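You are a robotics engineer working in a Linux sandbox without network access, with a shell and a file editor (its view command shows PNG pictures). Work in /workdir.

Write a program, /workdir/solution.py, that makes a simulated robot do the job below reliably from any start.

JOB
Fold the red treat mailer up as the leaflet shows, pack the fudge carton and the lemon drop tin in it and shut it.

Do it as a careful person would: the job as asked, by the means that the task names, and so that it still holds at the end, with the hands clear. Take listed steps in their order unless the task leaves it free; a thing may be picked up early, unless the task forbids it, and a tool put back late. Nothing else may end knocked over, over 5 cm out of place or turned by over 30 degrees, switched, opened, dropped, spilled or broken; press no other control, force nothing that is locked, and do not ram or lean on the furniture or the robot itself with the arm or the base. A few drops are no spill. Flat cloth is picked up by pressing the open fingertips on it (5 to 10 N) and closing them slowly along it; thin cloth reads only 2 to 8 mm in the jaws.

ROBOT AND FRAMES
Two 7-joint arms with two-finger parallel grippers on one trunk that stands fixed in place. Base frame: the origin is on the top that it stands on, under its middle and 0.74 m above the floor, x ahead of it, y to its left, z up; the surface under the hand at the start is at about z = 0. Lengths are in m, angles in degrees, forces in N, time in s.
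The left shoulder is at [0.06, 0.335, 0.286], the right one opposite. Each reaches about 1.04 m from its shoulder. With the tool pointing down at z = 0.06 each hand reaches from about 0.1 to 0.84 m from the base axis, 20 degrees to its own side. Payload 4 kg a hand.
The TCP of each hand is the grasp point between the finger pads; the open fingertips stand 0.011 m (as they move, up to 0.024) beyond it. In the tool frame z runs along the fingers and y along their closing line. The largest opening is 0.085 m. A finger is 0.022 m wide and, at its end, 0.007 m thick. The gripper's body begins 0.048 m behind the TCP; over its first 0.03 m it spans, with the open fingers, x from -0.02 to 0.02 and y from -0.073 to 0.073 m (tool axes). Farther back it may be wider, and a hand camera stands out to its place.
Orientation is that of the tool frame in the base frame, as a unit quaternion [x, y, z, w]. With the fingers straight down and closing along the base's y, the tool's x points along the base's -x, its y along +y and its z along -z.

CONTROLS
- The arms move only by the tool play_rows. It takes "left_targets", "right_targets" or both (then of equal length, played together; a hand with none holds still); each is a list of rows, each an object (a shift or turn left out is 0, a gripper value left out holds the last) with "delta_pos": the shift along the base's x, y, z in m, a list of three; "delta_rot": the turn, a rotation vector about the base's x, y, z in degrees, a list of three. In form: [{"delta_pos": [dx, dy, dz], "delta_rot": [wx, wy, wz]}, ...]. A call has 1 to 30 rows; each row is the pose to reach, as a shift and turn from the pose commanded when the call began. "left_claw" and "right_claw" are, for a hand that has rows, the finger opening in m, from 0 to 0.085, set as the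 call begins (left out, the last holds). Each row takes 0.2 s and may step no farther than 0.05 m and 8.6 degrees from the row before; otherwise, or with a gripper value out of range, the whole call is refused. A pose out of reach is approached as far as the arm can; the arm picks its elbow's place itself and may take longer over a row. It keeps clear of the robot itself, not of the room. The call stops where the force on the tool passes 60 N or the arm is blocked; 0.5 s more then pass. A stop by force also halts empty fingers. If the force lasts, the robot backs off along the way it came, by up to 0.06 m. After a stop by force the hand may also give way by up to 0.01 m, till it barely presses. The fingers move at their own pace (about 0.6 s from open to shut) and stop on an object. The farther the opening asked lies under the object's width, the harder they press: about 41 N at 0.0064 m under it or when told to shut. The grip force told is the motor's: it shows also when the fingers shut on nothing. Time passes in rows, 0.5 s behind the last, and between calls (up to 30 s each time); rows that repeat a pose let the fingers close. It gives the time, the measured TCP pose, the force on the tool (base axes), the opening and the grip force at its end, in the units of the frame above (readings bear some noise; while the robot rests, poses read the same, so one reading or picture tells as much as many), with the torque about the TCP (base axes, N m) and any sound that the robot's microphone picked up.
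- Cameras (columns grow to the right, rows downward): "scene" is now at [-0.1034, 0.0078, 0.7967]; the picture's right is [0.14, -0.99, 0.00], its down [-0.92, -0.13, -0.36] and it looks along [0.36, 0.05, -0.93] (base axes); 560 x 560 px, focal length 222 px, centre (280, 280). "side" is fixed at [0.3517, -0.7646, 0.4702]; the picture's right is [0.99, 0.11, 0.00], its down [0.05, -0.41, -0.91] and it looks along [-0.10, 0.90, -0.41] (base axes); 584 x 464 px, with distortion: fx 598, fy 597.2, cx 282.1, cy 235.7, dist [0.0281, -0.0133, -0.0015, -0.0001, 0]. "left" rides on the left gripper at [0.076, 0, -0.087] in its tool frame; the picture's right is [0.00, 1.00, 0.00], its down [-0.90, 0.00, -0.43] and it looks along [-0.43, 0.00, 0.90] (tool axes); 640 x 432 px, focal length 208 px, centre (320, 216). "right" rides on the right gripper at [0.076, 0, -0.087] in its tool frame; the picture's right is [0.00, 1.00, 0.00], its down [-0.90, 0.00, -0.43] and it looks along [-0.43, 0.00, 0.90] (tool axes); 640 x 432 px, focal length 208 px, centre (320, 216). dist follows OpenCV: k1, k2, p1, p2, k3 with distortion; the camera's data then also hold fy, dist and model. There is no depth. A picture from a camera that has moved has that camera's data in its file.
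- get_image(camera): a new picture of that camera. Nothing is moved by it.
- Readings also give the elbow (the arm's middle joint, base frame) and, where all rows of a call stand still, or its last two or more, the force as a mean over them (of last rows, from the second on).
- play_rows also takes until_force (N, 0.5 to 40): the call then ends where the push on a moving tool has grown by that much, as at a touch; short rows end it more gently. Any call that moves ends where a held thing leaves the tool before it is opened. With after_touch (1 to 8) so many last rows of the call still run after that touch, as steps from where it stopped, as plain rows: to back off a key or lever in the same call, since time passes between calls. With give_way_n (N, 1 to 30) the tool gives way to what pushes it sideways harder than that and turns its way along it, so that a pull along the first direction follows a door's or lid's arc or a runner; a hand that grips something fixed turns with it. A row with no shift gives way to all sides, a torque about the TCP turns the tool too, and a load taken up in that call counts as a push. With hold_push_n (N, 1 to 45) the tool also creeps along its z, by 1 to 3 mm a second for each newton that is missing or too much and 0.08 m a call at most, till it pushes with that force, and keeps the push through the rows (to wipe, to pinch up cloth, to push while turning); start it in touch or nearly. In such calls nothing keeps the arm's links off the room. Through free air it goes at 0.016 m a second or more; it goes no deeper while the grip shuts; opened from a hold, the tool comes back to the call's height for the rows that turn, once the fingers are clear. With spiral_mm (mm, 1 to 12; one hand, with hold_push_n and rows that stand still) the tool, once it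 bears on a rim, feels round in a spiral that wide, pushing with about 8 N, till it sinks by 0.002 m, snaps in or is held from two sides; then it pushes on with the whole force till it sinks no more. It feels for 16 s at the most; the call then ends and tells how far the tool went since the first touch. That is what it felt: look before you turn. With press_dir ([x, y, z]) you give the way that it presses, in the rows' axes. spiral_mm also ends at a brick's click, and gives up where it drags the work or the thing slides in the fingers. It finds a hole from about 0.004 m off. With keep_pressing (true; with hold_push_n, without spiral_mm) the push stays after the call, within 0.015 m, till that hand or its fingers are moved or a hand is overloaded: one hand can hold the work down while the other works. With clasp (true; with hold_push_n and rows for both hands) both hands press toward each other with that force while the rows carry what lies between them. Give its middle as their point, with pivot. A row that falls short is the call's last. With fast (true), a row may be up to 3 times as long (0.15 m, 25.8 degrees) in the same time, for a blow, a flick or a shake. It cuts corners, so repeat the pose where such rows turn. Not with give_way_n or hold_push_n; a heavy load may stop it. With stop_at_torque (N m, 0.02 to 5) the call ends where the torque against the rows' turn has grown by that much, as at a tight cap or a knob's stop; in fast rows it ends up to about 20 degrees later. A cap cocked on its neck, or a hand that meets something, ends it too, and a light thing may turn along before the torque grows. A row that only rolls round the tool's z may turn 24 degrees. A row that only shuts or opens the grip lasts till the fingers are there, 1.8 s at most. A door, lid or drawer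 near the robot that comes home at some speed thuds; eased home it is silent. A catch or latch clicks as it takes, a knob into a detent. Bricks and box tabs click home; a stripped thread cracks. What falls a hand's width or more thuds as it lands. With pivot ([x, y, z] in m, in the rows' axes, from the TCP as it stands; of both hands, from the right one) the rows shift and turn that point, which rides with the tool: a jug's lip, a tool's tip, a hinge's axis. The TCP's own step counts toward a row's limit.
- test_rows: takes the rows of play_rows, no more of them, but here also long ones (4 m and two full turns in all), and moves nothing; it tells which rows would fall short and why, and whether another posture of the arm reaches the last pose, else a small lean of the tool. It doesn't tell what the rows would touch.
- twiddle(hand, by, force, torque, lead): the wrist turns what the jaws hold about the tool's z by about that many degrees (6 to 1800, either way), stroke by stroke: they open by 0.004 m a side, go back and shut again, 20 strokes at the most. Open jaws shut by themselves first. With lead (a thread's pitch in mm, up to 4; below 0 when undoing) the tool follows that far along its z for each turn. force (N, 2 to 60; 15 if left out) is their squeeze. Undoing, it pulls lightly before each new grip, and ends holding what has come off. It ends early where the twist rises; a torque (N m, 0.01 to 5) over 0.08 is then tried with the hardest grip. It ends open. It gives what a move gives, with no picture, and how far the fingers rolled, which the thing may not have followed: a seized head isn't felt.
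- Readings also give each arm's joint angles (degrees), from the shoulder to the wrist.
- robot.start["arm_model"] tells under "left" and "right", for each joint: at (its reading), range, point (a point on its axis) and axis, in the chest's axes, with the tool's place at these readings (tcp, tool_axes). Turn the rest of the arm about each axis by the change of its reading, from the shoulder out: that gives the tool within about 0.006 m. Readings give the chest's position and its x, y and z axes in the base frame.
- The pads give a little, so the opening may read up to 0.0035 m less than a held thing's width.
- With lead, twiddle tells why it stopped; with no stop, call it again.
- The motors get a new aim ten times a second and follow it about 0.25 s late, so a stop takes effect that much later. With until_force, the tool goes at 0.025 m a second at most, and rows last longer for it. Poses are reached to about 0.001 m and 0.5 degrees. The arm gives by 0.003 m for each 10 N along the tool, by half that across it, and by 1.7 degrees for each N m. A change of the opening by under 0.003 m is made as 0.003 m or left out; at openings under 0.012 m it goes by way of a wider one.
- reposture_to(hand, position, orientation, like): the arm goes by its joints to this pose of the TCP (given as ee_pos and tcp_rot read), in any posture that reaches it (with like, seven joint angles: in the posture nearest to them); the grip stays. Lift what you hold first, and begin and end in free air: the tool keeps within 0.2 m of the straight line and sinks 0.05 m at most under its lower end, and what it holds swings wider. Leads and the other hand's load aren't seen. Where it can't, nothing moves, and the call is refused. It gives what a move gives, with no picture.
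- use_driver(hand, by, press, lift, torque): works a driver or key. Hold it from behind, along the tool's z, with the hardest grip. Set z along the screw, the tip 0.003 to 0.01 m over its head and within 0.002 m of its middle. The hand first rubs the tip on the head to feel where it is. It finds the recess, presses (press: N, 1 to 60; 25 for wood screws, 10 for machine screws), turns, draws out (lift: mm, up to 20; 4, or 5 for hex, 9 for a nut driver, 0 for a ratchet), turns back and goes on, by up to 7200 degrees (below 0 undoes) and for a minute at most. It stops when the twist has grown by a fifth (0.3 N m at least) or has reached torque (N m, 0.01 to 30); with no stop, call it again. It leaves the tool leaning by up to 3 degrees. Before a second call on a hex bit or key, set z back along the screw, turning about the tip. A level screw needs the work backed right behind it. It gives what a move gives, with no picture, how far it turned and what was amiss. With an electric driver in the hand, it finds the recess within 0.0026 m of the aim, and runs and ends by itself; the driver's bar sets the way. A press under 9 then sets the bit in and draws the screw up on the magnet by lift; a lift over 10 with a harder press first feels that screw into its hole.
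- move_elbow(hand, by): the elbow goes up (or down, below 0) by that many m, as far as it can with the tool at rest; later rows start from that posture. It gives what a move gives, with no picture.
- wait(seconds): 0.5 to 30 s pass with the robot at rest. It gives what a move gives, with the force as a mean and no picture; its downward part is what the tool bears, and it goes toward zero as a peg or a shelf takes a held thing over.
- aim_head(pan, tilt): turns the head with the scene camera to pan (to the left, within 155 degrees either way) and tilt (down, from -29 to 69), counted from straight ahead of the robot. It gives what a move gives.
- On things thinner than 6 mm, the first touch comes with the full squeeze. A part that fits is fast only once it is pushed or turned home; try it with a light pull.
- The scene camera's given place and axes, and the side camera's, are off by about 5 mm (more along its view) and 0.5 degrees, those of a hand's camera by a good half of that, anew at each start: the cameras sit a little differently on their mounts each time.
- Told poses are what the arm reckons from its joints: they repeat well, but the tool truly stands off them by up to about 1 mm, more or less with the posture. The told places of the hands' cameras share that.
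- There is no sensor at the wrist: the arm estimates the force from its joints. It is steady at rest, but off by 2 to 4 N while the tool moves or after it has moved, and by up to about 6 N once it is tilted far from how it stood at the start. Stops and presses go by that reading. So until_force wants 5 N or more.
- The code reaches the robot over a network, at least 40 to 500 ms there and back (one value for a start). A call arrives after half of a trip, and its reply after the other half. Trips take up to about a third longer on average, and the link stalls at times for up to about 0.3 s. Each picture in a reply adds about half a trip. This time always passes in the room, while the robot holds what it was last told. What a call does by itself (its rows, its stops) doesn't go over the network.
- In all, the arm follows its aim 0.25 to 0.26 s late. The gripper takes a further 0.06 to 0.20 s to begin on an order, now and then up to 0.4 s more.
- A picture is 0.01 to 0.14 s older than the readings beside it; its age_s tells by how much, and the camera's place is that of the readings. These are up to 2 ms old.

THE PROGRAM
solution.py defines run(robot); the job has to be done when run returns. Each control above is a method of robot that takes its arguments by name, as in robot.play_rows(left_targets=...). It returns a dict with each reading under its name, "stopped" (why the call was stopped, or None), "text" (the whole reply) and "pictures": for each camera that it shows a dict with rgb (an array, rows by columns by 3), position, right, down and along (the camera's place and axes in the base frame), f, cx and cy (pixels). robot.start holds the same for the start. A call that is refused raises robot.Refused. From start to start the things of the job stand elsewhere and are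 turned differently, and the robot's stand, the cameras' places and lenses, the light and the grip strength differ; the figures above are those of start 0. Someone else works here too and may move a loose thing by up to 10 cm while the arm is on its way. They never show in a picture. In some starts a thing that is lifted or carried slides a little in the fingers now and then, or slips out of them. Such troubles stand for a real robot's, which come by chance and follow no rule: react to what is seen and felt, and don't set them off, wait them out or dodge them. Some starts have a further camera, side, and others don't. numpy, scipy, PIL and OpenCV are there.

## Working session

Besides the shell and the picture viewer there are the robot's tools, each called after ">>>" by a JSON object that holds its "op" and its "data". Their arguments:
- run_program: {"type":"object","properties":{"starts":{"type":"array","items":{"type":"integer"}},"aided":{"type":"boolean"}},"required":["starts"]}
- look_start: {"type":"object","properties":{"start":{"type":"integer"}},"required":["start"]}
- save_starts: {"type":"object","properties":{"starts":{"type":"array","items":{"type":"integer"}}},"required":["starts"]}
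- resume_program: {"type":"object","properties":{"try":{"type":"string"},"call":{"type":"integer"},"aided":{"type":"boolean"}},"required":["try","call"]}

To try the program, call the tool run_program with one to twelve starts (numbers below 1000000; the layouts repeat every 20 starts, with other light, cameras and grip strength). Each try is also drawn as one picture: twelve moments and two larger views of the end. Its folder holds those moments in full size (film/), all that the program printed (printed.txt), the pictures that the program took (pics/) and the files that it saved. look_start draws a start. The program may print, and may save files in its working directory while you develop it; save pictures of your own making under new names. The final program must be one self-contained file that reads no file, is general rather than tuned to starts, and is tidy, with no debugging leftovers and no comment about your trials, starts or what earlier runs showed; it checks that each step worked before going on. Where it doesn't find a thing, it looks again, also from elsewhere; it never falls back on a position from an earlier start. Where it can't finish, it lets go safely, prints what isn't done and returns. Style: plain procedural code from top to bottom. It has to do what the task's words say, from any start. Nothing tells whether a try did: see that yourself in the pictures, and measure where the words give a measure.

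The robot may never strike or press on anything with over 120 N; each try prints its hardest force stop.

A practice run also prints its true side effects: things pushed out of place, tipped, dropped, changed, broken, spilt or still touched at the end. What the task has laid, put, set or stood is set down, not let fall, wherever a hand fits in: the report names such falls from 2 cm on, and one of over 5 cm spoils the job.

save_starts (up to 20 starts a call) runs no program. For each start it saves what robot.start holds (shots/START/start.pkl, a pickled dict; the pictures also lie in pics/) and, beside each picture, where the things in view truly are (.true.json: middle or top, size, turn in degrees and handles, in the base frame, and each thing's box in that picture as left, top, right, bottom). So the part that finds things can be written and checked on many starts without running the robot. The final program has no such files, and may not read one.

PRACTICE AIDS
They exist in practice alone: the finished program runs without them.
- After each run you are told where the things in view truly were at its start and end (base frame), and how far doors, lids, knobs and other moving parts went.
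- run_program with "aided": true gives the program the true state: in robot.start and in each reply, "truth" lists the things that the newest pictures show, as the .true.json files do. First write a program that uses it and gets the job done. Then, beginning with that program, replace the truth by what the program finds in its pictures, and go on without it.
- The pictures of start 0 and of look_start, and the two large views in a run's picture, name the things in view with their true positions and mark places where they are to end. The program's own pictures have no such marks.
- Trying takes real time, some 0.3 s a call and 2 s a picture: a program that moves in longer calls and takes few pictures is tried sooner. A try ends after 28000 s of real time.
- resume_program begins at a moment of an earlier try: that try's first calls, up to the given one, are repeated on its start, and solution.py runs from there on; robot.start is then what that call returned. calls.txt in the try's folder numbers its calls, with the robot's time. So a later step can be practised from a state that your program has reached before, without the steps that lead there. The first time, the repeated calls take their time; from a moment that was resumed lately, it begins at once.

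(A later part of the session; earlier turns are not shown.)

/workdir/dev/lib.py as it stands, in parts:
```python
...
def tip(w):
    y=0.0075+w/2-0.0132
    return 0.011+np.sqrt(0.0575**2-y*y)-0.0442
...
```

View /workdir/v.png

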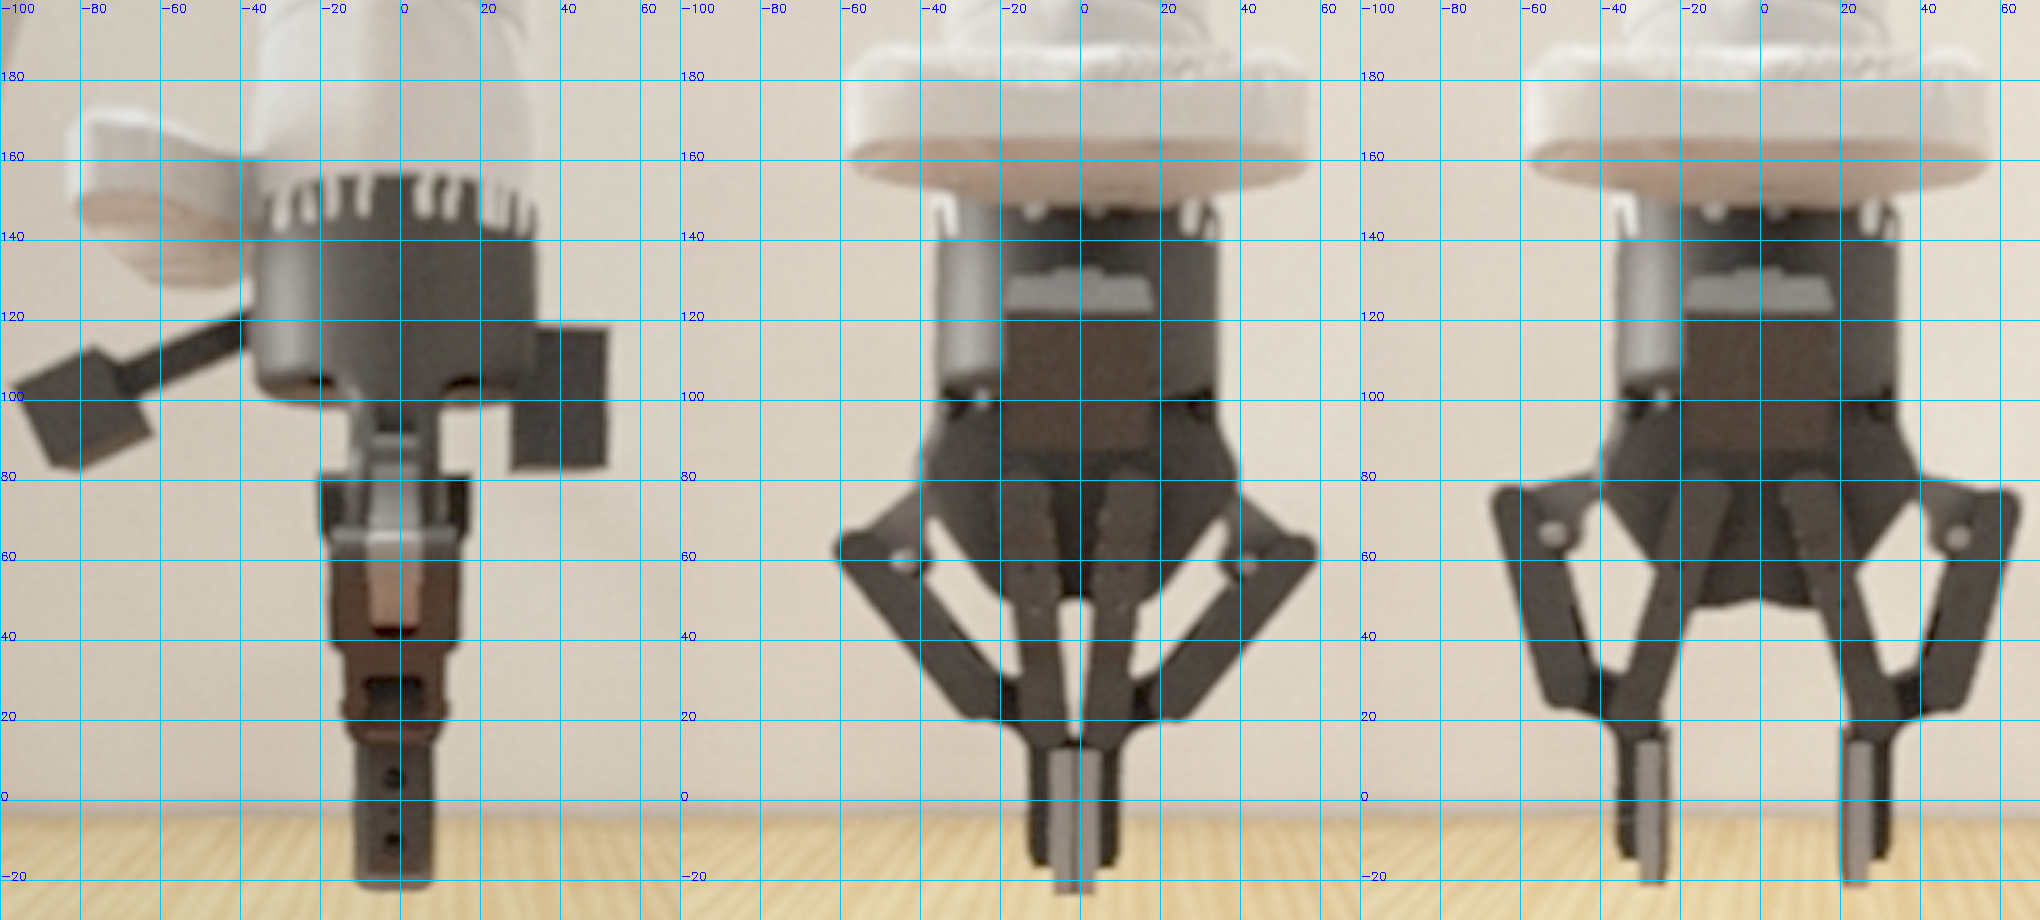

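```bash
cd /workdir
cat > dev/mock.py <<'E'
"""Local stand-in: floating grippers + hinged card. Same call API as the robot (no arms, no pictures)."""
import numpy as np, mujoco, cv2
from scipy.spatial.transform import Rotation as Ro
from PIL import Image
HT=1.55
def mir(P): return [(-x,y) for x,y in P]
def rect(x0,x1,y0,y1): return [(x0,y0),(x1,y0),(x1,y1),(x0,y1)]
EAR=[(90,54),(133,54),(137,58),(137,91),(114,105.5),(90,107)]
WING=[(82,112),(92,113.5),(103,119),(116,132),(131,154),(131,185),(82,202)]
PAN={'floor':(None,rect(-93.3,93.3,-51.4,51.4),None,None,0),
 'fw':('floor',rect(-90,90,-109.4,-51.4),(0,-51.4),(-1,0),180),
 'bw':('floor',rect(-90,90,51.4,109.4),(0,51.4),(1,0),180),
 'lid':('bw',rect(-82,82,109.4,209.1),(0,109.4),(1,0),164),
 'tf':('lid',[(-77,209.1),(77,209.1),(77,245),(71,256),(60,261),(-60,261),(-71,256),(-77,245)],(0,209.1),(1,0),154)}
for n,s in (('r',1),('l',-1)):
    f=(lambda P:P) if s>0 else mir
    PAN[n+'be']=('bw',f(EAR),(90*s,0),(0,-s),53)
    PAN[n+'fe']=('fw',f([(x,-y) for x,y in EAR]),(90*s,0),(0,-s),53)
    PAN[n+'lw']=('lid',f(WING),(82*s,0),(0,-s),90)
    PAN[n+'ow']=('floor',f(rect(93.3,151.3,-53,53)),(93.3*s,0),(0,-s),103)
    PAN[n+'wt']=(n+'ow',f(rect(151.3,158,-49,49)),(151.3*s,0),(0,-s),98)
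    PAN[n+'iw']=(n+'wt',f([(158,-48.5),(213.8,-45.5),(213.8,45.5),(158,48.5)]),(158*s,0),(0,-s),97)
def v(*a): return ' '.join('%g'%(x/1000) for x in a)
def xml(box,items,mu):
    A='';
    def body(n):
        nonlocal A
        par,P,h,ax,L=PAN[n]
        A+=f'<mesh name="{n}" vertex="{" ".join(v(x,y,z) for x,y in P for z in (-HT,HT))}"/>'
        s=f'<body name="{n}"'+(f' pos="{v(box[0],box[1],HT)}" euler="0 0 {box[2]}"><freejoint name="box"/>' if par is None else f'><joint name="{n}" pos="{v(*h,0)}" axis="{ax[0]} {ax[1]} 0" range="-10 178" stiffness="{.22*L/180}" damping="{.012*L/180}" armature="2e-5"/>')
        s+=f'<geom name="{n}" type="mesh" mesh="{n}" density="150" friction="{mu}" rgba=".8 .15 .12 1"/>'
        return s+''.join(body(c) for c in PAN if PAN[c][0]==n)+'</body>'
    B=body('floor');ACT='';EQ='';EX=''
    for n in 'rl': EX+=f'<exclude body1="{n}ow" body2="{n}iw"/><exclude body1="floor" body2="{n}iw"/>'
    for h,bit in (('left',2),('right',4)):
        c=f'contype="{bit}" conaffinity="{7-bit}" rgba=".2 .2 .2 1" mass="0.01"'
        def bx(n,x0,x1,y0,y1,h0,h1,e=''): return f'<geom name="{h}_{n}" type="box" pos="{v((x0+x1)/2,(y0+y1)/2,-(h0+h1)/2)}" size="{v(abs(x1-x0)/2,abs(y1-y0)/2,abs(h1-h0)/2)}" {c} {e}/>'
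        def hull(n,P,x):
            nonlocal A
            A+=f'<mesh name="{h}_{n}" vertex="{" ".join(v(xx,y,-hh) for y,hh in P for xx in (-x,x))}"/>'
            return f'<geom name="{h}_{n}" type="mesh" mesh="{h}_{n}" {c} friction="0.6"/>'
        B+=f'<body name="{h}_t" mocap="true"><site name="{h}_t"/></body><body name="{h}" gravcomp="1"><joint type="free" name="{h}" damping="0"/><inertial pos="0 0 0" mass="0.5" diaginertia=".004 .004 .004"/><site name="{h}"/>'
        B+=hull('palm',[(-19,49),(19,49),(39,80),(37,100),(-37,100),(-39,80)],12)+f'<geom name="{h}_cyl" type="cylinder" pos="0 0 -.2" size=".038 .1" {c}/>'
        B+=bx('back',-56,-30,-16,16,85,121)+bx('cam',63,98,-15,15,84,113)+bx('stalk',37,70,-8,8,102,122)+bx('vis',37,76,-46,46,135,166)+f'<geom name="{h}_wrist" type="sphere" pos="0 0 -.309" size=".065" {c}/>'
        for k,s in (('a',1),('b',-1)):
            m=lambda P:[(s*y,hh) for y,hh in P]
            B+=f'<body gravcomp="1"><joint name="{h}{k}3" pos="{v(0,s*30.6,-83.5)}" axis="{s} 0 0" armature="1e-3"/>'+hull('coup'+k,m([(63,37),(73,37),(68,92),(56,92),(54,80)]),17)+hull('drv'+k,m([(30,78),(60,82),(60,93),(30,89)]),7)+'</body>'
            B+=f'<body gravcomp="1"><joint name="{h}{k}1" pos="{v(0,s*13.2,-77.5)}" axis="{s} 0 0" armature="1e-3" damping=".3"/>'+hull('link'+k,m([(46,29),(55,36),(17,82),(9,74)]),19)
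            B+=f'<body gravcomp="1"><joint name="{h}{k}2" pos="{v(0,s*50.2,-33.5)}" axis="{s} 0 0" armature="1e-3"/>'+bx('pad'+k,-11,11,s*42.7,s*49.7,-11,26.5,'friction="0.9" priority="1" solref="0.004 1" solimp=".95 .99 .001"')+hull('bk'+k,m([(49.7,-4.5),(54.5,-4.5),(55.5,30),(49.7,30)]),10)+hull('fol'+k,m([(47,27),(55,27),(72,34),(72,44),(47,40)]),13)+'</body></body>'
            EQ+=f'<joint joint1="{h}{k}2" joint2="{h}{k}1" polycoef="0 -1 0 0 0" solref=".004 1" solimp=".99 .999 .001"/><joint joint1="{h}{k}3" joint2="{h}{k}1" polycoef="0 1 0 0 0" solref=".004 1" solimp=".99 .999 .001"/>'
        EQ+=f'<joint joint1="{h}b1" joint2="{h}a1" polycoef="0 1 0 0 0" solref=".004 1" solimp=".99 .999 .001"/>'
        B+='</body>'
        for i,kp in enumerate((5000,5000,3300,34,34,34)):
            ACT+=f'<position site="{h}" refsite="{h}_t" gear="{" ".join("1" if j==i else "0" for j in range(6))}" kp="{kp}"/>'
        ACT+=f'<position joint="{h}a1" kp="60" forcerange="-4 4"/>'
    (cx,cy,ca),(tx,ty)=items
    B+=f'<body name="carton" pos="{v(cx,cy,9)}" euler="0 0 {ca}"><freejoint/><geom name="carton" type="box" size="{v(47.5,21,9)}" mass=".06" friction="{mu}" rgba=".1 .1 .6 1"/></body><body name="tin" pos="{v(tx,ty,8.5)}"><freejoint/><geom name="tin" type="cylinder" size="{v(25.5,8.5)}" mass=".035" friction="{mu}" rgba=".9 .8 .1 1"/></body>'
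    for n in 'rl': EQ+=f'<connect name="{n}tab" body1="{n}iw" body2="floor" anchor="0 0 0" active="false" solref=".01 1"/>'
    return f'<mujoco><option timestep="0.002" integrator="implicitfast" cone="elliptic" impratio="10"/><default><geom solref=".006 1" solimp=".95 .99 .001"/></default><asset>{A}</asset><worldbody><geom name="table" type="plane" size="2 2 1" friction="{mu}"/>{B}</worldbody><contact>{EX}</contact><equality>{EQ}</equality><actuator>{ACT}</actuator></mujoco>'
class Refused(Exception): pass
class Robot:
    Refused=Refused
    def __init__(s,box=(295,-40,0),items=((200,-330,0),(400,-330)),mu=0.45,keep=0.58,iso=1.0):
        s.m=m=mujoco.MjModel.from_xml_string(xml(box,items,mu)); s.d=d=mujoco.MjData(m)
        s.J=[n for n in PAN if n!='floor']; s.qa=np.array([m.joint(n).qposadr[0] for n in s.J]); s.mx=np.zeros(len(s.J)); s.keep=keep; s.iso=iso
        s.cmd={};s.w={};s.wc={};s.log=[];s.touch={};s.frames=[]
        for h,y in (('left',.2),('right',-.2)):
            s.cmd[h]=(np.array([.43,y,.3]),Ro.from_quat([0,1,0,0])); a=m.joint(h).qposadr[0]; d.qpos[a:a+7]=[.43,y,.3,0,0,1,0]; s.w[h]=s.wc[h]=.085
            a=m.joint(h).dofadr[0]; m.dof_damping[a:a+6]=[90,90,90,.7,.7,.7]
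        s.aim=dict(s.cmd); s.tick(10); s.start=s.read()
    def save(s): return dict(q=s.d.qpos.copy(),t=s.d.time,sp=s.m.qpos_spring.copy(),mx=s.mx.copy(),cmd=dict(s.cmd),w=dict(s.w),eq=s.d.eq_active.copy(),ed=s.m.eq_data.copy())
    def load(s,z):
        s.d.qpos[:]=z['q'];s.d.time=z['t'];s.m.qpos_spring[:]=z['sp'];s.mx=z['mx'].copy();s.cmd=dict(z['cmd']);s.aim=dict(s.cmd);s.w=dict(z['w']);s.wc=dict(s.w);s.d.eq_active[:]=z['eq'];s.m.eq_data[:]=z['ed'];s.tick(1);s.start=s.read()
    def ang(s): return dict(zip(s.J,np.degrees(s.d.qpos[s.qa])))
    def tick(s,n=1):
        m,d=s.m,s.d
        for _ in range(n):
            for i,h in enumerate(('left','right')):
                d.mocap_pos[i]=s.aim[h][0]; d.mocap_quat[i]=np.roll(s.aim[h][1].as_quat(),1)
                s.wc[h]+=np.clip(s.w[h]-s.wc[h],-.003,.003)
                d.ctrl[7*i+6]=np.arcsin(37/57.5)-np.arcsin((s.wc[h]*500-5.7-(2 if s.wc[h]<.001 else 0))/57.5)
            mujoco.mj_step(m,d,10)
            q=np.degrees(d.qpos[s.qa]);q0=np.degrees(m.qpos_spring[s.qa]); s.mx=np.maximum(s.mx,q)
            e=q-q0; lim=9+(1-s.keep)*np.where(e>0,np.maximum(q,s.mx*s.iso),s.mx*s.iso)
            q0+=np.sign(e)*(np.maximum(abs(e)-lim,0)+np.maximum(np.minimum(abs(e),lim)-.82*lim,0)*.02/2.5); m.qpos_spring[s.qa]=np.radians(q0)
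            for k,sg in (('r',1),('l',-1)):
                E=m.equality(k+'tab').id
                if not d.eq_active[E] and q[s.J.index(k+'iw')]>50:
                    b=d.body(k+'iw');f=d.body('floor');p=f.xmat.reshape(3,3).T@(b.xpos+b.xmat.reshape(3,3)@[sg*.2138,0,0]-f.xpos)
                    if abs(p[0]-sg*.0866)<.0015 and p[2]<.0045: m.eq_data[E][:6]=[sg*.2138,0,0,sg*.0866,0,.0022]; d.eq_active[E]=1; s.sound='a click'
            for i in range(d.ncon):
                a,b=m.geom(d.contact[i].geom1).name,m.geom(d.contact[i].geom2).name
                if '_' in a+b:
                    f=np.zeros(6);mujoco.mj_contactForce(m,d,i,f);k=tuple(sorted((a,b),key=lambda n:'_' not in n))
                    if f[0]>.05: s.touch[k]=max(s.touch.get(k,0),f[0])
    sound=None
    def pose(s,h): b=s.d.body(h); return b.xpos.copy(),Ro.from_quat(np.roll(b.xquat,-1))
    def force(s,h):
        i=7*(h=='right'); return -s.aim[h][1].apply(s.d.actuator_force[i:i+3])
    def read(s,stopped=None):
        r=dict(stopped=stopped,time_s=s.d.time,text='sound: '+s.sound if s.sound else '',pictures={},truth=s.truth()); s.sound=None
        for h in s.cmd:
            p,R=s.pose(h); a=s.d.joint(h+'a1').qpos[0]
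            r.update({h+'_ee_pos':list(p),h+'_tcp_rot':list(R.as_quat()),h+'_force':list(s.force(h)),h+'_gripper_width':max(0,(57.5*np.sin(np.arcsin(37/57.5)-a)+5.7)/500),h+'_grasp_force':abs(s.d.actuator_force[7*(h=='right')+6])*10,h+'_elbow':[0.2,0.0,0.6],h+'_joint angles':[0]*7})
        return r
    def truth(s):
        T=[]
        for n,b in (('red treat mailer','floor'),('fudge carton','carton'),('lemon drop tin','tin')):
            b=s.d.body(b);M=b.xmat.reshape(3,3);T.append(dict(name=n,centre=list(np.round(b.xpos,4)),yaw=round(np.degrees(np.arctan2(M[1,0],M[0,0])),1),tilt=round(np.degrees(np.arccos(min(1,M[2,2]))))))
        return T+[dict(name=n,now=a) for n,a in s.ang().items()]
    def get_image(s,camera): return dict(stopped=None,text='',pictures={},truth=s.truth())
    def aim_head(s,**k): return s.read()
    def wait(s,seconds): s.tick(int(seconds*50)+20); return s.read()
    def play_rows(s,left_targets=None,right_targets=None,left_claw=None,right_claw=None,until_force=None,hold_push_n=None,press_dir=None,fast=False):
        T={h:t for h,t in (('left',left_targets),('right',right_targets)) if t}
        for h,w in (('left',left_claw),('right',right_claw)):
            if w is not None: assert h in T and 0<=w<=.085; s.w[h]=w
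        P={h:[s.cmd[h]]+[(s.cmd[h][0]+r['delta_pos'],Ro.from_rotvec(r['delta_rot'],degrees=True)*s.cmd[h][1]) for r in T[h]] for h in T}
        n=len(next(iter(T.values()))); assert 1<=n<=30 and all(len(t)==n for t in T.values())
        for h in T:
            for a,b in zip(P[h],P[h][1:]):
                assert np.linalg.norm(a[0]-b[0])<=.05 and np.degrees((b[1]*a[1].inv()).magnitude())<=8.6,'row too long'
                s.log.append((h,*b))
            P[h]+=[P[h][-1]]*3
        off=np.zeros(3);F0={h:s.force(h) for h in T};stop=None
        for i in range(n+3):
            k=10 if not until_force else max(10,int(max(np.linalg.norm(P[h][i+1][0]-P[h][i][0]) for h in T)/.0005))
            for j in range(k):
                for h in T:
                    (p0,R0),(p1,R1)=P[h][i:i+2];t=(j+1)/k
                    if hold_push_n: off+=np.array(press_dir)*np.clip((hold_push_n+s.force(h)@press_dir)*.002,-.016,.016)*.02
                    s.aim[h]=(p0+(p1-p0)*t+off,Ro.from_rotvec((R1*R0.inv()).as_rotvec()*t)*R0)
                s.tick()
                for h in T:
                    if np.linalg.norm(s.force(h))>60: stop='force'
                    if until_force and np.linalg.norm(s.force(h)-F0[h])>until_force: stop='touch'
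                if stop: break
            if stop: break
            if s.film and i%s.film==s.film-1: s.snap()
        for h in T: s.cmd[h]=s.aim[h]=(s.pose(h)[0],s.aim[h][1]) if stop else s.aim[h]
        s.tick(10); return s.read(stop)
    film=0; view=(-90,15)
    def snap(s,label=''):
        m,d=s.m,s.d;f=d.body('floor');M=f.xmat.reshape(3,3);yaw=np.arctan2(M[1,0],M[0,0]);az,el=np.radians(s.view[:2]);az+=yaw
        e=np.array([np.cos(az)*np.cos(el),np.sin(az)*np.cos(el),np.sin(el)]);r=np.array([-np.sin(az),np.cos(az),0]);u=np.cross(e,r);sc=s.view[2] if len(s.view)>2 else 1.0
        c=np.array([*f.xpos[:2],.085/sc])+(M@np.array(s.view[3])/1000 if len(s.view)>3 else 0);im=np.full((260,380,3),235,np.uint8);L=[]
        for g in range(1,m.ngeom):
            t=m.geom_type[g];z=m.geom_size[g]
            if t==7: i=m.geom_dataid[g];V=m.mesh_vert[m.mesh_vertadr[i]:m.mesh_vertadr[i]+m.mesh_vertnum[i]]
            elif t==6: V=np.array([(a,b,k) for a in(-1,1) for b in(-1,1) for k in(-1,1)])*z
            elif t==5: V=np.array([(z[0]*np.cos(a),z[0]*np.sin(a),k*z[1]) for a in np.arange(12)*np.pi/6 for k in(-1,1)])
            else: continue
            V=V@d.geom_xmat[g].reshape(3,3).T+d.geom_xpos[g]-c;n=m.geom(g).name
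            L.append(((V@e).mean()-(n=='floor'),cv2.convexHull((16*np.c_[190+V@r*1000*sc,130-V@u*1000*sc]).astype(np.int32)),(90,140,220) if n.startswith('left_') else (90,200,120) if n.startswith('right_') else tuple(int(255*x) for x in m.geom_rgba[g][:3])))
        for _,H,col in sorted(L,key=lambda a:a[0]):
            o=im.copy();cv2.fillConvexPoly(o,H,col,16,4);im=cv2.addWeighted(o,.55,im,.45,0);cv2.polylines(im,[H],True,(0,0,0),1,16,4)
        cv2.putText(im,'%.1f %s'%(d.time,label),(3,12),0,.42,(0,0,0));s.frames.append(im)
    def sheet(s,n=12,cols=4):
        F=[s.frames[i] for i in np.unique(np.linspace(0,len(s.frames)-1,n).astype(int))];F+=[F[0]*0]*(-len(F)%cols)
        Image.fromarray(np.vstack([np.hstack(F[i:i+cols]) for i in range(0,len(F),cols)])).save('v.png')
E
cat > dev/p0_core.py <<'E'
import numpy as np
import cv2
from scipy.optimize import least_squares
from scipy.spatial.transform import Rotation

# ---------------------------------------------------------------- moving the hands
# A hand pose is [x, y, z, turn, lean_x, lean_y] in the base frame: the TCP, the compass direction of the
# camera side of the hand, and how far the wrist leans toward +x and +y.

HANDS = ("left", "right")
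TURN_FROM = {"left": -225.0, "right": -135.0}   # the wrist's travel spans a full turn from here
FINGERS_DOWN = Rotation.from_euler("x", 180, degrees=True)
CARD = 3.1

state = {}


class GiveUp(Exception):
    """A step could not be brought about."""


def unit(angle):
    return np.array([np.cos(np.radians(angle)), np.sin(np.radians(angle))])


def turned(points, angle):
    c, s = unit(angle)
    return np.asarray(points, float) @ np.array([[c, s], [-s, c]])


def wrap(angle):
    return (angle + 180.0) % 360.0 - 180.0


def orientation(pose):
    lean = Rotation.from_rotvec([-pose[5], pose[4], 0.0], degrees=True)
    return lean * Rotation.from_euler("z", pose[3], degrees=True) * FINGERS_DOWN


def tip_length(opening):
    """How far the fingertips stand beyond the TCP."""
    return np.sqrt(57.5 ** 2 - (opening / 2 - 5.7) ** 2) - 33.2


def measured(hand):
    reading = state["reading"]
    rot = Rotation.from_quat(reading[hand + "_tcp_rot"])
    tail = rot.apply([0, 0, -1.0])
    lean = tail[:2] / max(np.hypot(*tail[:2]), 1e-9) * np.degrees(np.arccos(np.clip(tail[2], -1, 1)))
    side = (Rotation.from_rotvec([lean[1], -lean[0], 0.0], degrees=True) * rot).apply([1.0, 0, 0])
    near = state["pose"][hand][3] if hand in state["pose"] else TURN_FROM[hand] + 180
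    turn = near + wrap(np.degrees(np.arctan2(side[1], side[0])) - near)
    return np.r_[1000 * np.array(reading[hand + "_ee_pos"]), turn, lean]


def force(hand):
    return np.array(state["reading"][hand + "_force"], float)


def opening(hand):
    return 1000 * state["reading"][hand + "_gripper_width"]


def at(hand, tip, turn, lean=(0, 0), jaws=0.0, nose=(0, 0), frame=None):
    """Pose that puts the fingertips' middle, or the point 'nose' (tool x, y) beside it, at 'tip' of a frame."""
    x, y, yaw = state["box"] if frame is None else frame
    pose = np.zeros(6)
    pose[3] = TURN_FROM[hand] + (turn + yaw - TURN_FROM[hand]) % 360
    pose[4:] = turned(lean, yaw)
    pose[:3] = np.r_[turned(tip[:2], yaw) + (x, y), tip[2]] - orientation(pose).apply([*nose, tip_length(jaws)])
    return pose


def raised(pose, by):
    return pose + np.array([0, 0, by, 0, 0, 0])


def in_rows(start, way, speed, count=None):
    """Even steps along the waypoints: 'speed' mm a second at the most, and within a row's turn."""
    knots = np.array([start, *way])
    steps = np.diff(knots, axis=0)
    spin = np.hypot(steps[:, 4], steps[:, 5]) + np.abs(steps[:, 3])
    length = np.maximum(np.linalg.norm(steps[:, :3], axis=1) / (0.2 * speed), spin / 8.2)
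    if count is None:
        cuts = np.maximum(np.ceil(length - 1e-6), 1).astype(int)
        return [a + step * (i + 1) / n for a, step, n in zip(knots, steps, cuts) for i in range(n)]
    along = np.r_[0, np.cumsum(length + 1e-6)]
    return [np.array([np.interp(t, along, column) for column in knots.T])
            for t in np.linspace(0, along[-1], count + 1)[1:]]


def play(rows, jaws, **options):
    """One call of play_rows for each 30 rows; False if the robot stopped it."""
    for first in range(0, len(next(iter(rows.values()))), 30):
        args = dict(options)
        for hand, poses in rows.items():
            start = state["pose"][hand]
            back = orientation(start).inv()
            args[hand + "_targets"] = [
                {"delta_pos": ((pose[:3] - start[:3]) / 1000).tolist(),
                 "delta_rot": (orientation(pose) * back).as_rotvec(degrees=True).tolist()}
                for pose in poses[first:first + 30]]
            state["pose"][hand] = poses[first:first + 30][-1]
            if first == 0 and jaws.get(hand) is not None:
                args[hand + "_claw"] = float(jaws[hand]) / 1000
        state["reading"] = state["robot"].play_rows(**args)
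        if state["reading"]["stopped"]:
            for hand in rows:
                state["pose"][hand] = measured(hand)
            return False
    return True


def go(hand, way, speed=200.0, jaws=None, pause=0.0, **options):
    """Move one hand along waypoints, then stay there for 'pause' seconds."""
    rows = in_rows(state["pose"][hand], way, speed)
    done = play({hand: rows + rows[-1:] * int(round(pause / 0.2))}, {hand: jaws}, **options)
    if not done and "until_force" not in options:
        raise GiveUp("the %s hand was stopped: %s" % (hand, state["reading"]["stopped"]))
    return done


def fly(ways, speed=220.0, jaws=None):
    """Move one or both hands along waypoints that end in free air, and make sure they got there."""
    rows = {hand: in_rows(state["pose"][hand], way, speed) for hand, way in ways.items()}
    count = max(len(poses) for poses in rows.values())
    if not play({hand: poses + poses[-1:] * (count - len(poses)) for hand, poses in rows.items()}, jaws or {}):
        raise GiveUp("a hand was stopped on its way: %s" % state["reading"]["stopped"])
    for hand, way in ways.items():
        for attempt in range(3):
            off = measured(hand) - way[-1]
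            if np.linalg.norm(off[:3]) < 2.0 and np.abs(off[3:]).max() < 1.5:
                break
            if attempt == 2:
                raise GiveUp("the %s hand does not get to its place" % hand)
            state["pose"][hand] = measured(hand)
            go(hand, way[-1:], 100.0)


def set_jaws(hand, width, pause=0.4):
    go(hand, [state["pose"][hand]], jaws=width, pause=pause)


def over(hand, pose, height):
    """Waypoints up to a height, across, and down to the pose."""
    here = state["pose"][hand]
    up, across = raised(here, max(height - here[2], 0)), raised(pose, max(height - pose[2], 0))
    return [up, across, pose]


def press(hand, pose, newtons=25.0):
    """Lower the fingertips onto the card at this pose until the arm's give bears on it with about that force."""
    before = force(hand)[2]
    go(hand, [raised(pose, 3)], 120.0)
    go(hand, [raised(pose, -0.3 * newtons)], 25.0)
    if force(hand)[2] - before < 0.4 * newtons:
        raise GiveUp("the %s hand finds nothing to press on" % hand)

E
cat > dev/p3_fold.py <<'E'
# ---------------------------------------------------------------- folding

def flap_pose(hand, hinge, out, corner, lean, turn):
    """Shut fingers behind a flap, their leading corner at (outward, up) from the flap's hinge."""
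    nose = -11.0 if abs(wrap(turn - out)) < 90 else 11.0
    return at(hand, np.r_[hinge + corner[0] * unit(out), corner[1]], turn, lean * unit(out), nose=(nose, 0))


def behind_flap(hand, hinge, out, length, angle, overlap, lean, turn):
    """Pose in which the fingers bear a flap at this angle, reaching 'overlap' past its free edge."""
    edge = length * unit(angle) + CARD / 2 * unit(angle - 90) + (0, CARD / 2)
    return flap_pose(hand, hinge, out, edge - overlap * unit(max(angle, 90 - lean)), lean, turn)


def peel(hand, hinge, out, length, turn, to=40.0):
    """Lift a flat flap by friction: a steady push on its cut edge while the fingertips rise along its arc."""
    inward = np.r_[-unit(out + state["box"][2]), 0.0]
    for attempt in range(4):
        fly({hand: [flap_pose(hand, hinge, out, (length + 6, 6), 0, turn)]}, 120.0)
        start = flap_pose(hand, hinge, out, (length + 3, -1.0), 0, turn)
        go(hand, [start], 30.0)
        arc = [start + np.r_[inward * length * (1 - unit(a)[0]) + (0, 0, length * unit(a)[1]), 0, 0, 0]
               for a in np.arange(4.0, to + 0.1, 4.0)]
        play({hand: [start] * 7 + arc}, {}, hold_push_n=7, press_dir=inward.tolist())
        crept = (measured(hand) - arc[-1])[:3] @ inward
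        held = crept < 9 and force(hand) @ inward < -3
        note("peel", hand, crept, force(hand) @ inward, force(hand)[2], held)
        state["pose"][hand] = measured(hand)
        fly({hand: [flap_pose(hand, hinge, out, (length + 8, length * unit(to)[1] + 3), 0, turn)]}, 100.0)
        if held:
            return
    raise GiveUp("a flap does not come off the table")


def swing_up(hand, hinge, out, length, turn, to, pause):
    """Get the fingers under a peeled flap, carry it to an angle and hold it there for the crease to set."""
    def pose(angle):
        return behind_flap(hand, hinge, out, length, angle, np.interp(angle, [12, 35], [8, 11]),
                           np.interp(angle, [12, 35], [5, 25]), turn)
    go(hand, [flap_pose(hand, hinge, out, (length + 8, 4), 5, turn)], 120.0)
    way = [pose(a) for a in np.linspace(12, to, int(to / 8))]
    go(hand, way, 50.0, pause=pause)
    note("swung", hand, force(hand))
    return way[::-1]


def fold_front_wall():
    hinge = np.array([25.0, -51.4])
    hold = at("left", (0, 10, CARD), 90, (0, 25), jaws=85)
    fly({"left": over("left", raised(hold, 20), 60),
         "right": over("right", flap_pose("right", hinge, -90, (70, 20), 0, -90), 110)},
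        jaws={"left": 85, "right": 0})
    press("left", hold)
    peel("right", hinge, -90, 58, -90)
    note("peeled")
    back = swing_up("right", hinge, -90, 58, -90, 137, 5.0)
    fly({"right": back[1:9:2] + [flap_pose("right", hinge, -90, (45, 60), 20, -90)]}, 120.0)
    note("front wall")


def fold_back_wall():
    # Raise the tuck flap to serve as a handle.
    hinge = np.array([0.0, 209.1])
    hold = at("right", (0, 5, CARD), -90, (0, -30), jaws=85)
    fly({"left": [raised(state["pose"]["left"], 40), flap_pose("left", hinge, 90, (64, 60), 0, 90),
                  flap_pose("left", hinge, 90, (64, 20), 0, 90)]}, jaws={"left": 0})
    fly({"right": over("right", raised(hold, 20), 100)}, jaws={"right": 85})
    press("right", hold, 30)
    peel("left", hinge, 90, 52, 90)
    note("peeled")
    back = swing_up("left", hinge, 90, 52, 90, 108, 1.0)
    fly({"left": back[1:6:2] + [flap_pose("left", hinge, 90, (50, 70), 10, 90)]}, 120.0)
    note("tuck")
    fly({"left": [at("left", (0, 212, 62), 0, jaws=0), at("left", (0, 212, 22), 0)]}, jaws={"left": 85})
    set_jaws("left", 0, 0.8)
    note("gripped", opening("left"))

    # Draw lid and back wall upright by it.
    def drawn(angle):
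        crease = np.array([51.4, CARD / 2]) + np.interp(angle, [0, 30], [157.7, 155.0]) * unit(angle)
        tilt = np.interp(angle, [0, 45, 105], [90, 95, 120])
        y, z = crease + 20.5 * unit(tilt)
        return at("left", (0, y, z), 0, (0, 90 - tilt))
    go("left", [drawn(a) for a in np.linspace(0, 105, 15)], 110.0, pause=2.0)
    note("drawn", force("left"), force("right"))
    go("left", [drawn(a) for a in np.linspace(98, 63, 6)], 150.0)
    set_jaws("left", 85)
    side = at("right", (178, 0, CARD), 0, (10, 0), jaws=65)
    fly({"left": [raised(state["pose"]["left"], 60), at("left", (55, 230, 190), 90, (0, 20))],
         "right": over("right", raised(side, 20), 110)}, jaws={"right": 65})
    note("let go")

    # Push the wall on from behind, past upright, so that it springs back to nearly upright.
    press("right", side, 28)
    hinge = np.array([55.0, 51.4])
    fly({"left": [flap_pose("left", hinge, 90, (150, 90), 40, 90), flap_pose("left", hinge, 90, (105, 36), 54, 90)]},
        jaws={"left": 0})
    way = [behind_flap("left", hinge, 90, 58, a, 11, np.interp(a, [80, 137], [54, 35]), 90)
           for a in np.linspace(50, 138, 12)]
    go("left", way, 70.0, pause=5.0)
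    note("swung", force("left"))
    fly({"left": way[-3:3:-2] + [flap_pose("left", hinge, 90, (95, 70), 45, 90)]}, 120.0)
    note("back wall")

E
cat > dev/dbg.py <<'E'
# ---- development only
SHORT = {"front wall": "fw", "back wall": "bw", "lid": "lid", "tuck flap": "tf"}
def true_now(cams=("side",)):
    seen = {}
    for c in cams:
        for t in state["robot"].get_image(camera=c).get("truth") or []:
            n = t["name"].replace("red treat mailer ", "")
            seen[SHORT.get(n, "".join(w[0] for w in n.split()) if "now" in t and " " in n else n)] = t
    return seen
def note(what, *vals):
    r = state["reading"]
    s = " ".join(str(np.round(v, 1)) if not isinstance(v, (str, bool, np.bool_)) else str(v) for v in vals)
    if hasattr(state["robot"], "touch") or what in LOOK:
        T = true_now(LOOK.get(what, ("side",))); m = T.get("red treat mailer")
        if m:
            d = turned(1000 * np.array(m["centre"][:2]) - state["box"][:2], -state["box"][2])
            s += " | off %.1f %.1f %.1f tilt %d" % (*d, wrap(m["yaw"] - state["box"][2]), m["tilt"])
        s += " " + " ".join("%s=%.0f" % (n, t["now"]) for n, t in sorted(T.items()) if abs(t.get("now", 0)) > 1.5)
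    if hasattr(state["robot"], "touch"):
        s += "\n      touch " + " ".join("%s~%s:%.0f" % (a.replace("left_", "L").replace("right_", "R"), b, f) for (a, b), f in state["robot"].touch.items() if f > .5 and not ("pad" in a and b in ("floor", "table"))); state["robot"].touch.clear()
    else:
        s += " | elb L%s R%s q7 %d %d" % (np.round(np.array(r["left_elbow"][1:]) * 100).astype(int), np.round(np.array(r["right_elbow"][1:]) * 100).astype(int), r["left_joint angles"][6], r["right_joint angles"][6])
    print("%4.0f %s %s" % (r["time_s"], what, s))
def true_box(cams=("scene",)):
    m = true_now(cams)["red treat mailer"]
    state["box"] = np.array([1000 * m["centre"][0], 1000 * m["centre"][1], m["yaw"]])
def begin(robot):
    state.update(robot=robot, reading=robot.start, pose={})
    for h in HANDS: state["pose"][h] = measured(h)
LOOK = {}
E
cat > dev/sim.py <<'E'
import sys,pickle,time,glob; sys.path.insert(0,'dev')
from mock import *
def program():
    G={}
    for f in sorted(glob.glob('dev/p[0-9]_*.py'))+['dev/dbg.py']: exec(compile(open(f).read(),f,'exec'),G)
    return G
def stage(code,load=None,save=None,film=0,view=None,n=12,**k):
    G=program();R=Robot(**k);R.film=film
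    if view: R.view=view
    if load:
        z=pickle.load(open(f'dev/{load}.pkl','rb'));R.load(z[0])
    G['begin'](R);G['R']=R;G['true_box']()
    if load: G['state']['pose']=z[1]
    t=time.time()
    try: exec(code,G)
    except G['GiveUp'] as e: G['note']('GIVEUP '+str(e))
    if save: pickle.dump((R.save(),G['state']['pose']),open(f'dev/{save}.pkl','wb'))
    if R.frames: R.sheet(n)
    print('real %.0f s'%(time.time()-t)); return R
E
cat > t.py <<'E'
exec(open('dev/sim.py').read())
stage('fold_front_wall();fold_back_wall()',save='walls',film=3,view=(0,0,.75,(0,60,0)),n=20)
E
python3 t.py
```

```text
  18 peel right 5.0 -6.0 2.8 True | off 0.0 1.4 0.1 tilt 0 fw=42
      touch Rpada~fw:4 Rpadb~fw:4
  19 peeled  | off 0.0 1.3 0.1 tilt 0 fw=16
      touch Rpada~fw:2 Rpadb~fw:1
  31 swung right [ 0.1 -4.4  4.7] | off 0.0 2.6 0.3 tilt 0 fw=134 lfe=-7 rfe=-7
      touch Rpada~fw:4 Rpadb~fw:4
  33 front wall  | off 0.0 2.5 0.3 tilt 0 fw=79
      touch Rpada~fw:3 Rpadb~fw:3
  46 peel left -5.1 -6.7 1.0 True | off 0.0 0.4 0.3 tilt 0 fw=79 lid=16 tf=-10
      touch Lpada~tf:5 Lpadb~tf:5
  47 peeled  | off 0.0 0.5 0.3 tilt 0 fw=79 tf=-2
      touch Lpada~tf:2 Lpadb~tf:2
  53 swung left [ 0.  0. -0.] | off 0.0 0.7 0.3 tilt 0 fw=79 tf=-2
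      touch Lpada~tf:2 Lpadb~tf:2
  54 tuck  | off 0.0 0.7 0.3 tilt 0 fw=79 tf=-2
      touch 
  60 gripped 0 | off 0.0 0.7 0.3 tilt 0 fw=79 tf=-2
      touch 
  68 drawn [ 0.  11.5  5.6] [ -0.  -10.7  49.7] | off 0.0 0.2 0.3 tilt 0 fw=79 tf=-2
      touch Rcyl~left_coupa:4
  76 let go  | off 0.0 0.6 0.3 tilt 0 fw=79 tf=-2
      touch Rcyl~left_coupa:3
  90 swung [ 0. -0.  0.] | off 0.3 0.6 0.3 tilt 0 fw=79 riw=3 rwt=-3 tf=-2
      touch Rpada~riw:8 Rpadb~riw:8
  92 back wall  | off 0.2 0.6 0.3 tilt 0 fw=79 riw=3 rwt=-3 tf=-2
      touch Rpada~riw:8 Rpadb~riw:8
real 11 s
```

```bash
cd /workdir; ls -la . dev runs
```

```text
.:
total 4808
drwxr-xr-x  7 agent agent    4096 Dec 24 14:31 .
drwxr-xr-x 22 root  root     4096 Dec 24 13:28 ..
-rw-r--r--  1 agent agent 4466713 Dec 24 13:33 all.png
drwxr-xr-x  2 agent agent    4096 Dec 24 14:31 dev
-rwxr-xr-x  1 agent agent      46 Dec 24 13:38 mk.sh
drwxr-xr-x  2 agent agent    4096 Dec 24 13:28 pics
drwxr-xr-x 12 agent agent    4096 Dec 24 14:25 runs
drwxr-xr-x 22 agent agent    4096 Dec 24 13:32 shots
-rw-r--r--  1 agent agent    4370 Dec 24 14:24 solution.py
drwxr-xr-x  3 agent agent    4096 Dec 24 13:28 start0
-rw-r--r--  1 agent agent     620 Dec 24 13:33 summ.py
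-rw-r--r--  1 agent agent     125 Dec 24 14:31 t.py
-rw-r--r--  1 agent agent  399416 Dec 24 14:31 v.png

dev:
total 84
drwxr-xr-x 2 agent agent  4096 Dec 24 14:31 .
drwxr-xr-x 7 agent agent  4096 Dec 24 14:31 ..
-rw-r--r-- 1 agent agent  1897 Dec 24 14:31 dbg.py
-rw-r--r-- 1 agent agent  1544 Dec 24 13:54 e1.py
-rw-r--r-- 1 agent agent   940 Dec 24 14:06 e2.py
-rw-r--r-- 1 agent agent   597 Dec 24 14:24 e3.py
-rw-r--r-- 1 agent agent   786 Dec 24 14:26 g.py
-rw-r--r-- 1 agent agent  3773 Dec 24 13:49 lib.py
-rw-r--r-- 1 agent agent 13424 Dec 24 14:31 mock.py
-rw-r--r-- 1 agent agent   780 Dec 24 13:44 mont.py
-rw-r--r-- 1 agent agent  1616 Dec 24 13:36 ortho.py
-rw-r--r-- 1 agent agent  6393 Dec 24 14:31 p0_core.py
-rw-r--r-- 1 agent agent  5274 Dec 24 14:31 p3_fold.py
-rw-r--r-- 1 agent agent   765 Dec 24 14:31 sim.py
-rw-r--r-- 1 agent agent   676 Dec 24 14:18 top.py
-rw-r--r-- 1 agent agent  3086 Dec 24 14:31 walls.pkl

runs:
total 48
drwxr-xr-x 12 agent agent 4096 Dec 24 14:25 .
drwxr-xr-x  7 agent agent 4096 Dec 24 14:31 ..
drwxr-xr-x  4 agent agent 4096 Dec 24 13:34 002_start0
drwxr-xr-x  4 agent agent 4096 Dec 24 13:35 003_start0
drwxr-xr-x  4 agent agent 4096 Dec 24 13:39 004_start10
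drwxr-xr-x  4 agent agent 4096 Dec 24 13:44 005_start10
drwxr-xr-x  4 agent agent 4096 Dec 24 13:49 006_start10
drwxr-xr-x  4 agent agent 4096 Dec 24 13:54 007_start10
drwxr-xr-x  4 agent agent 4096 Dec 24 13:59 008_start10
drwxr-xr-x  4 agent agent 4096 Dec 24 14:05 009_start10
drwxr-xr-x  4 agent agent 4096 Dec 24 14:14 010_start10
drwxr-xr-x  4 agent agent 4096 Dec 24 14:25 011_start0
```

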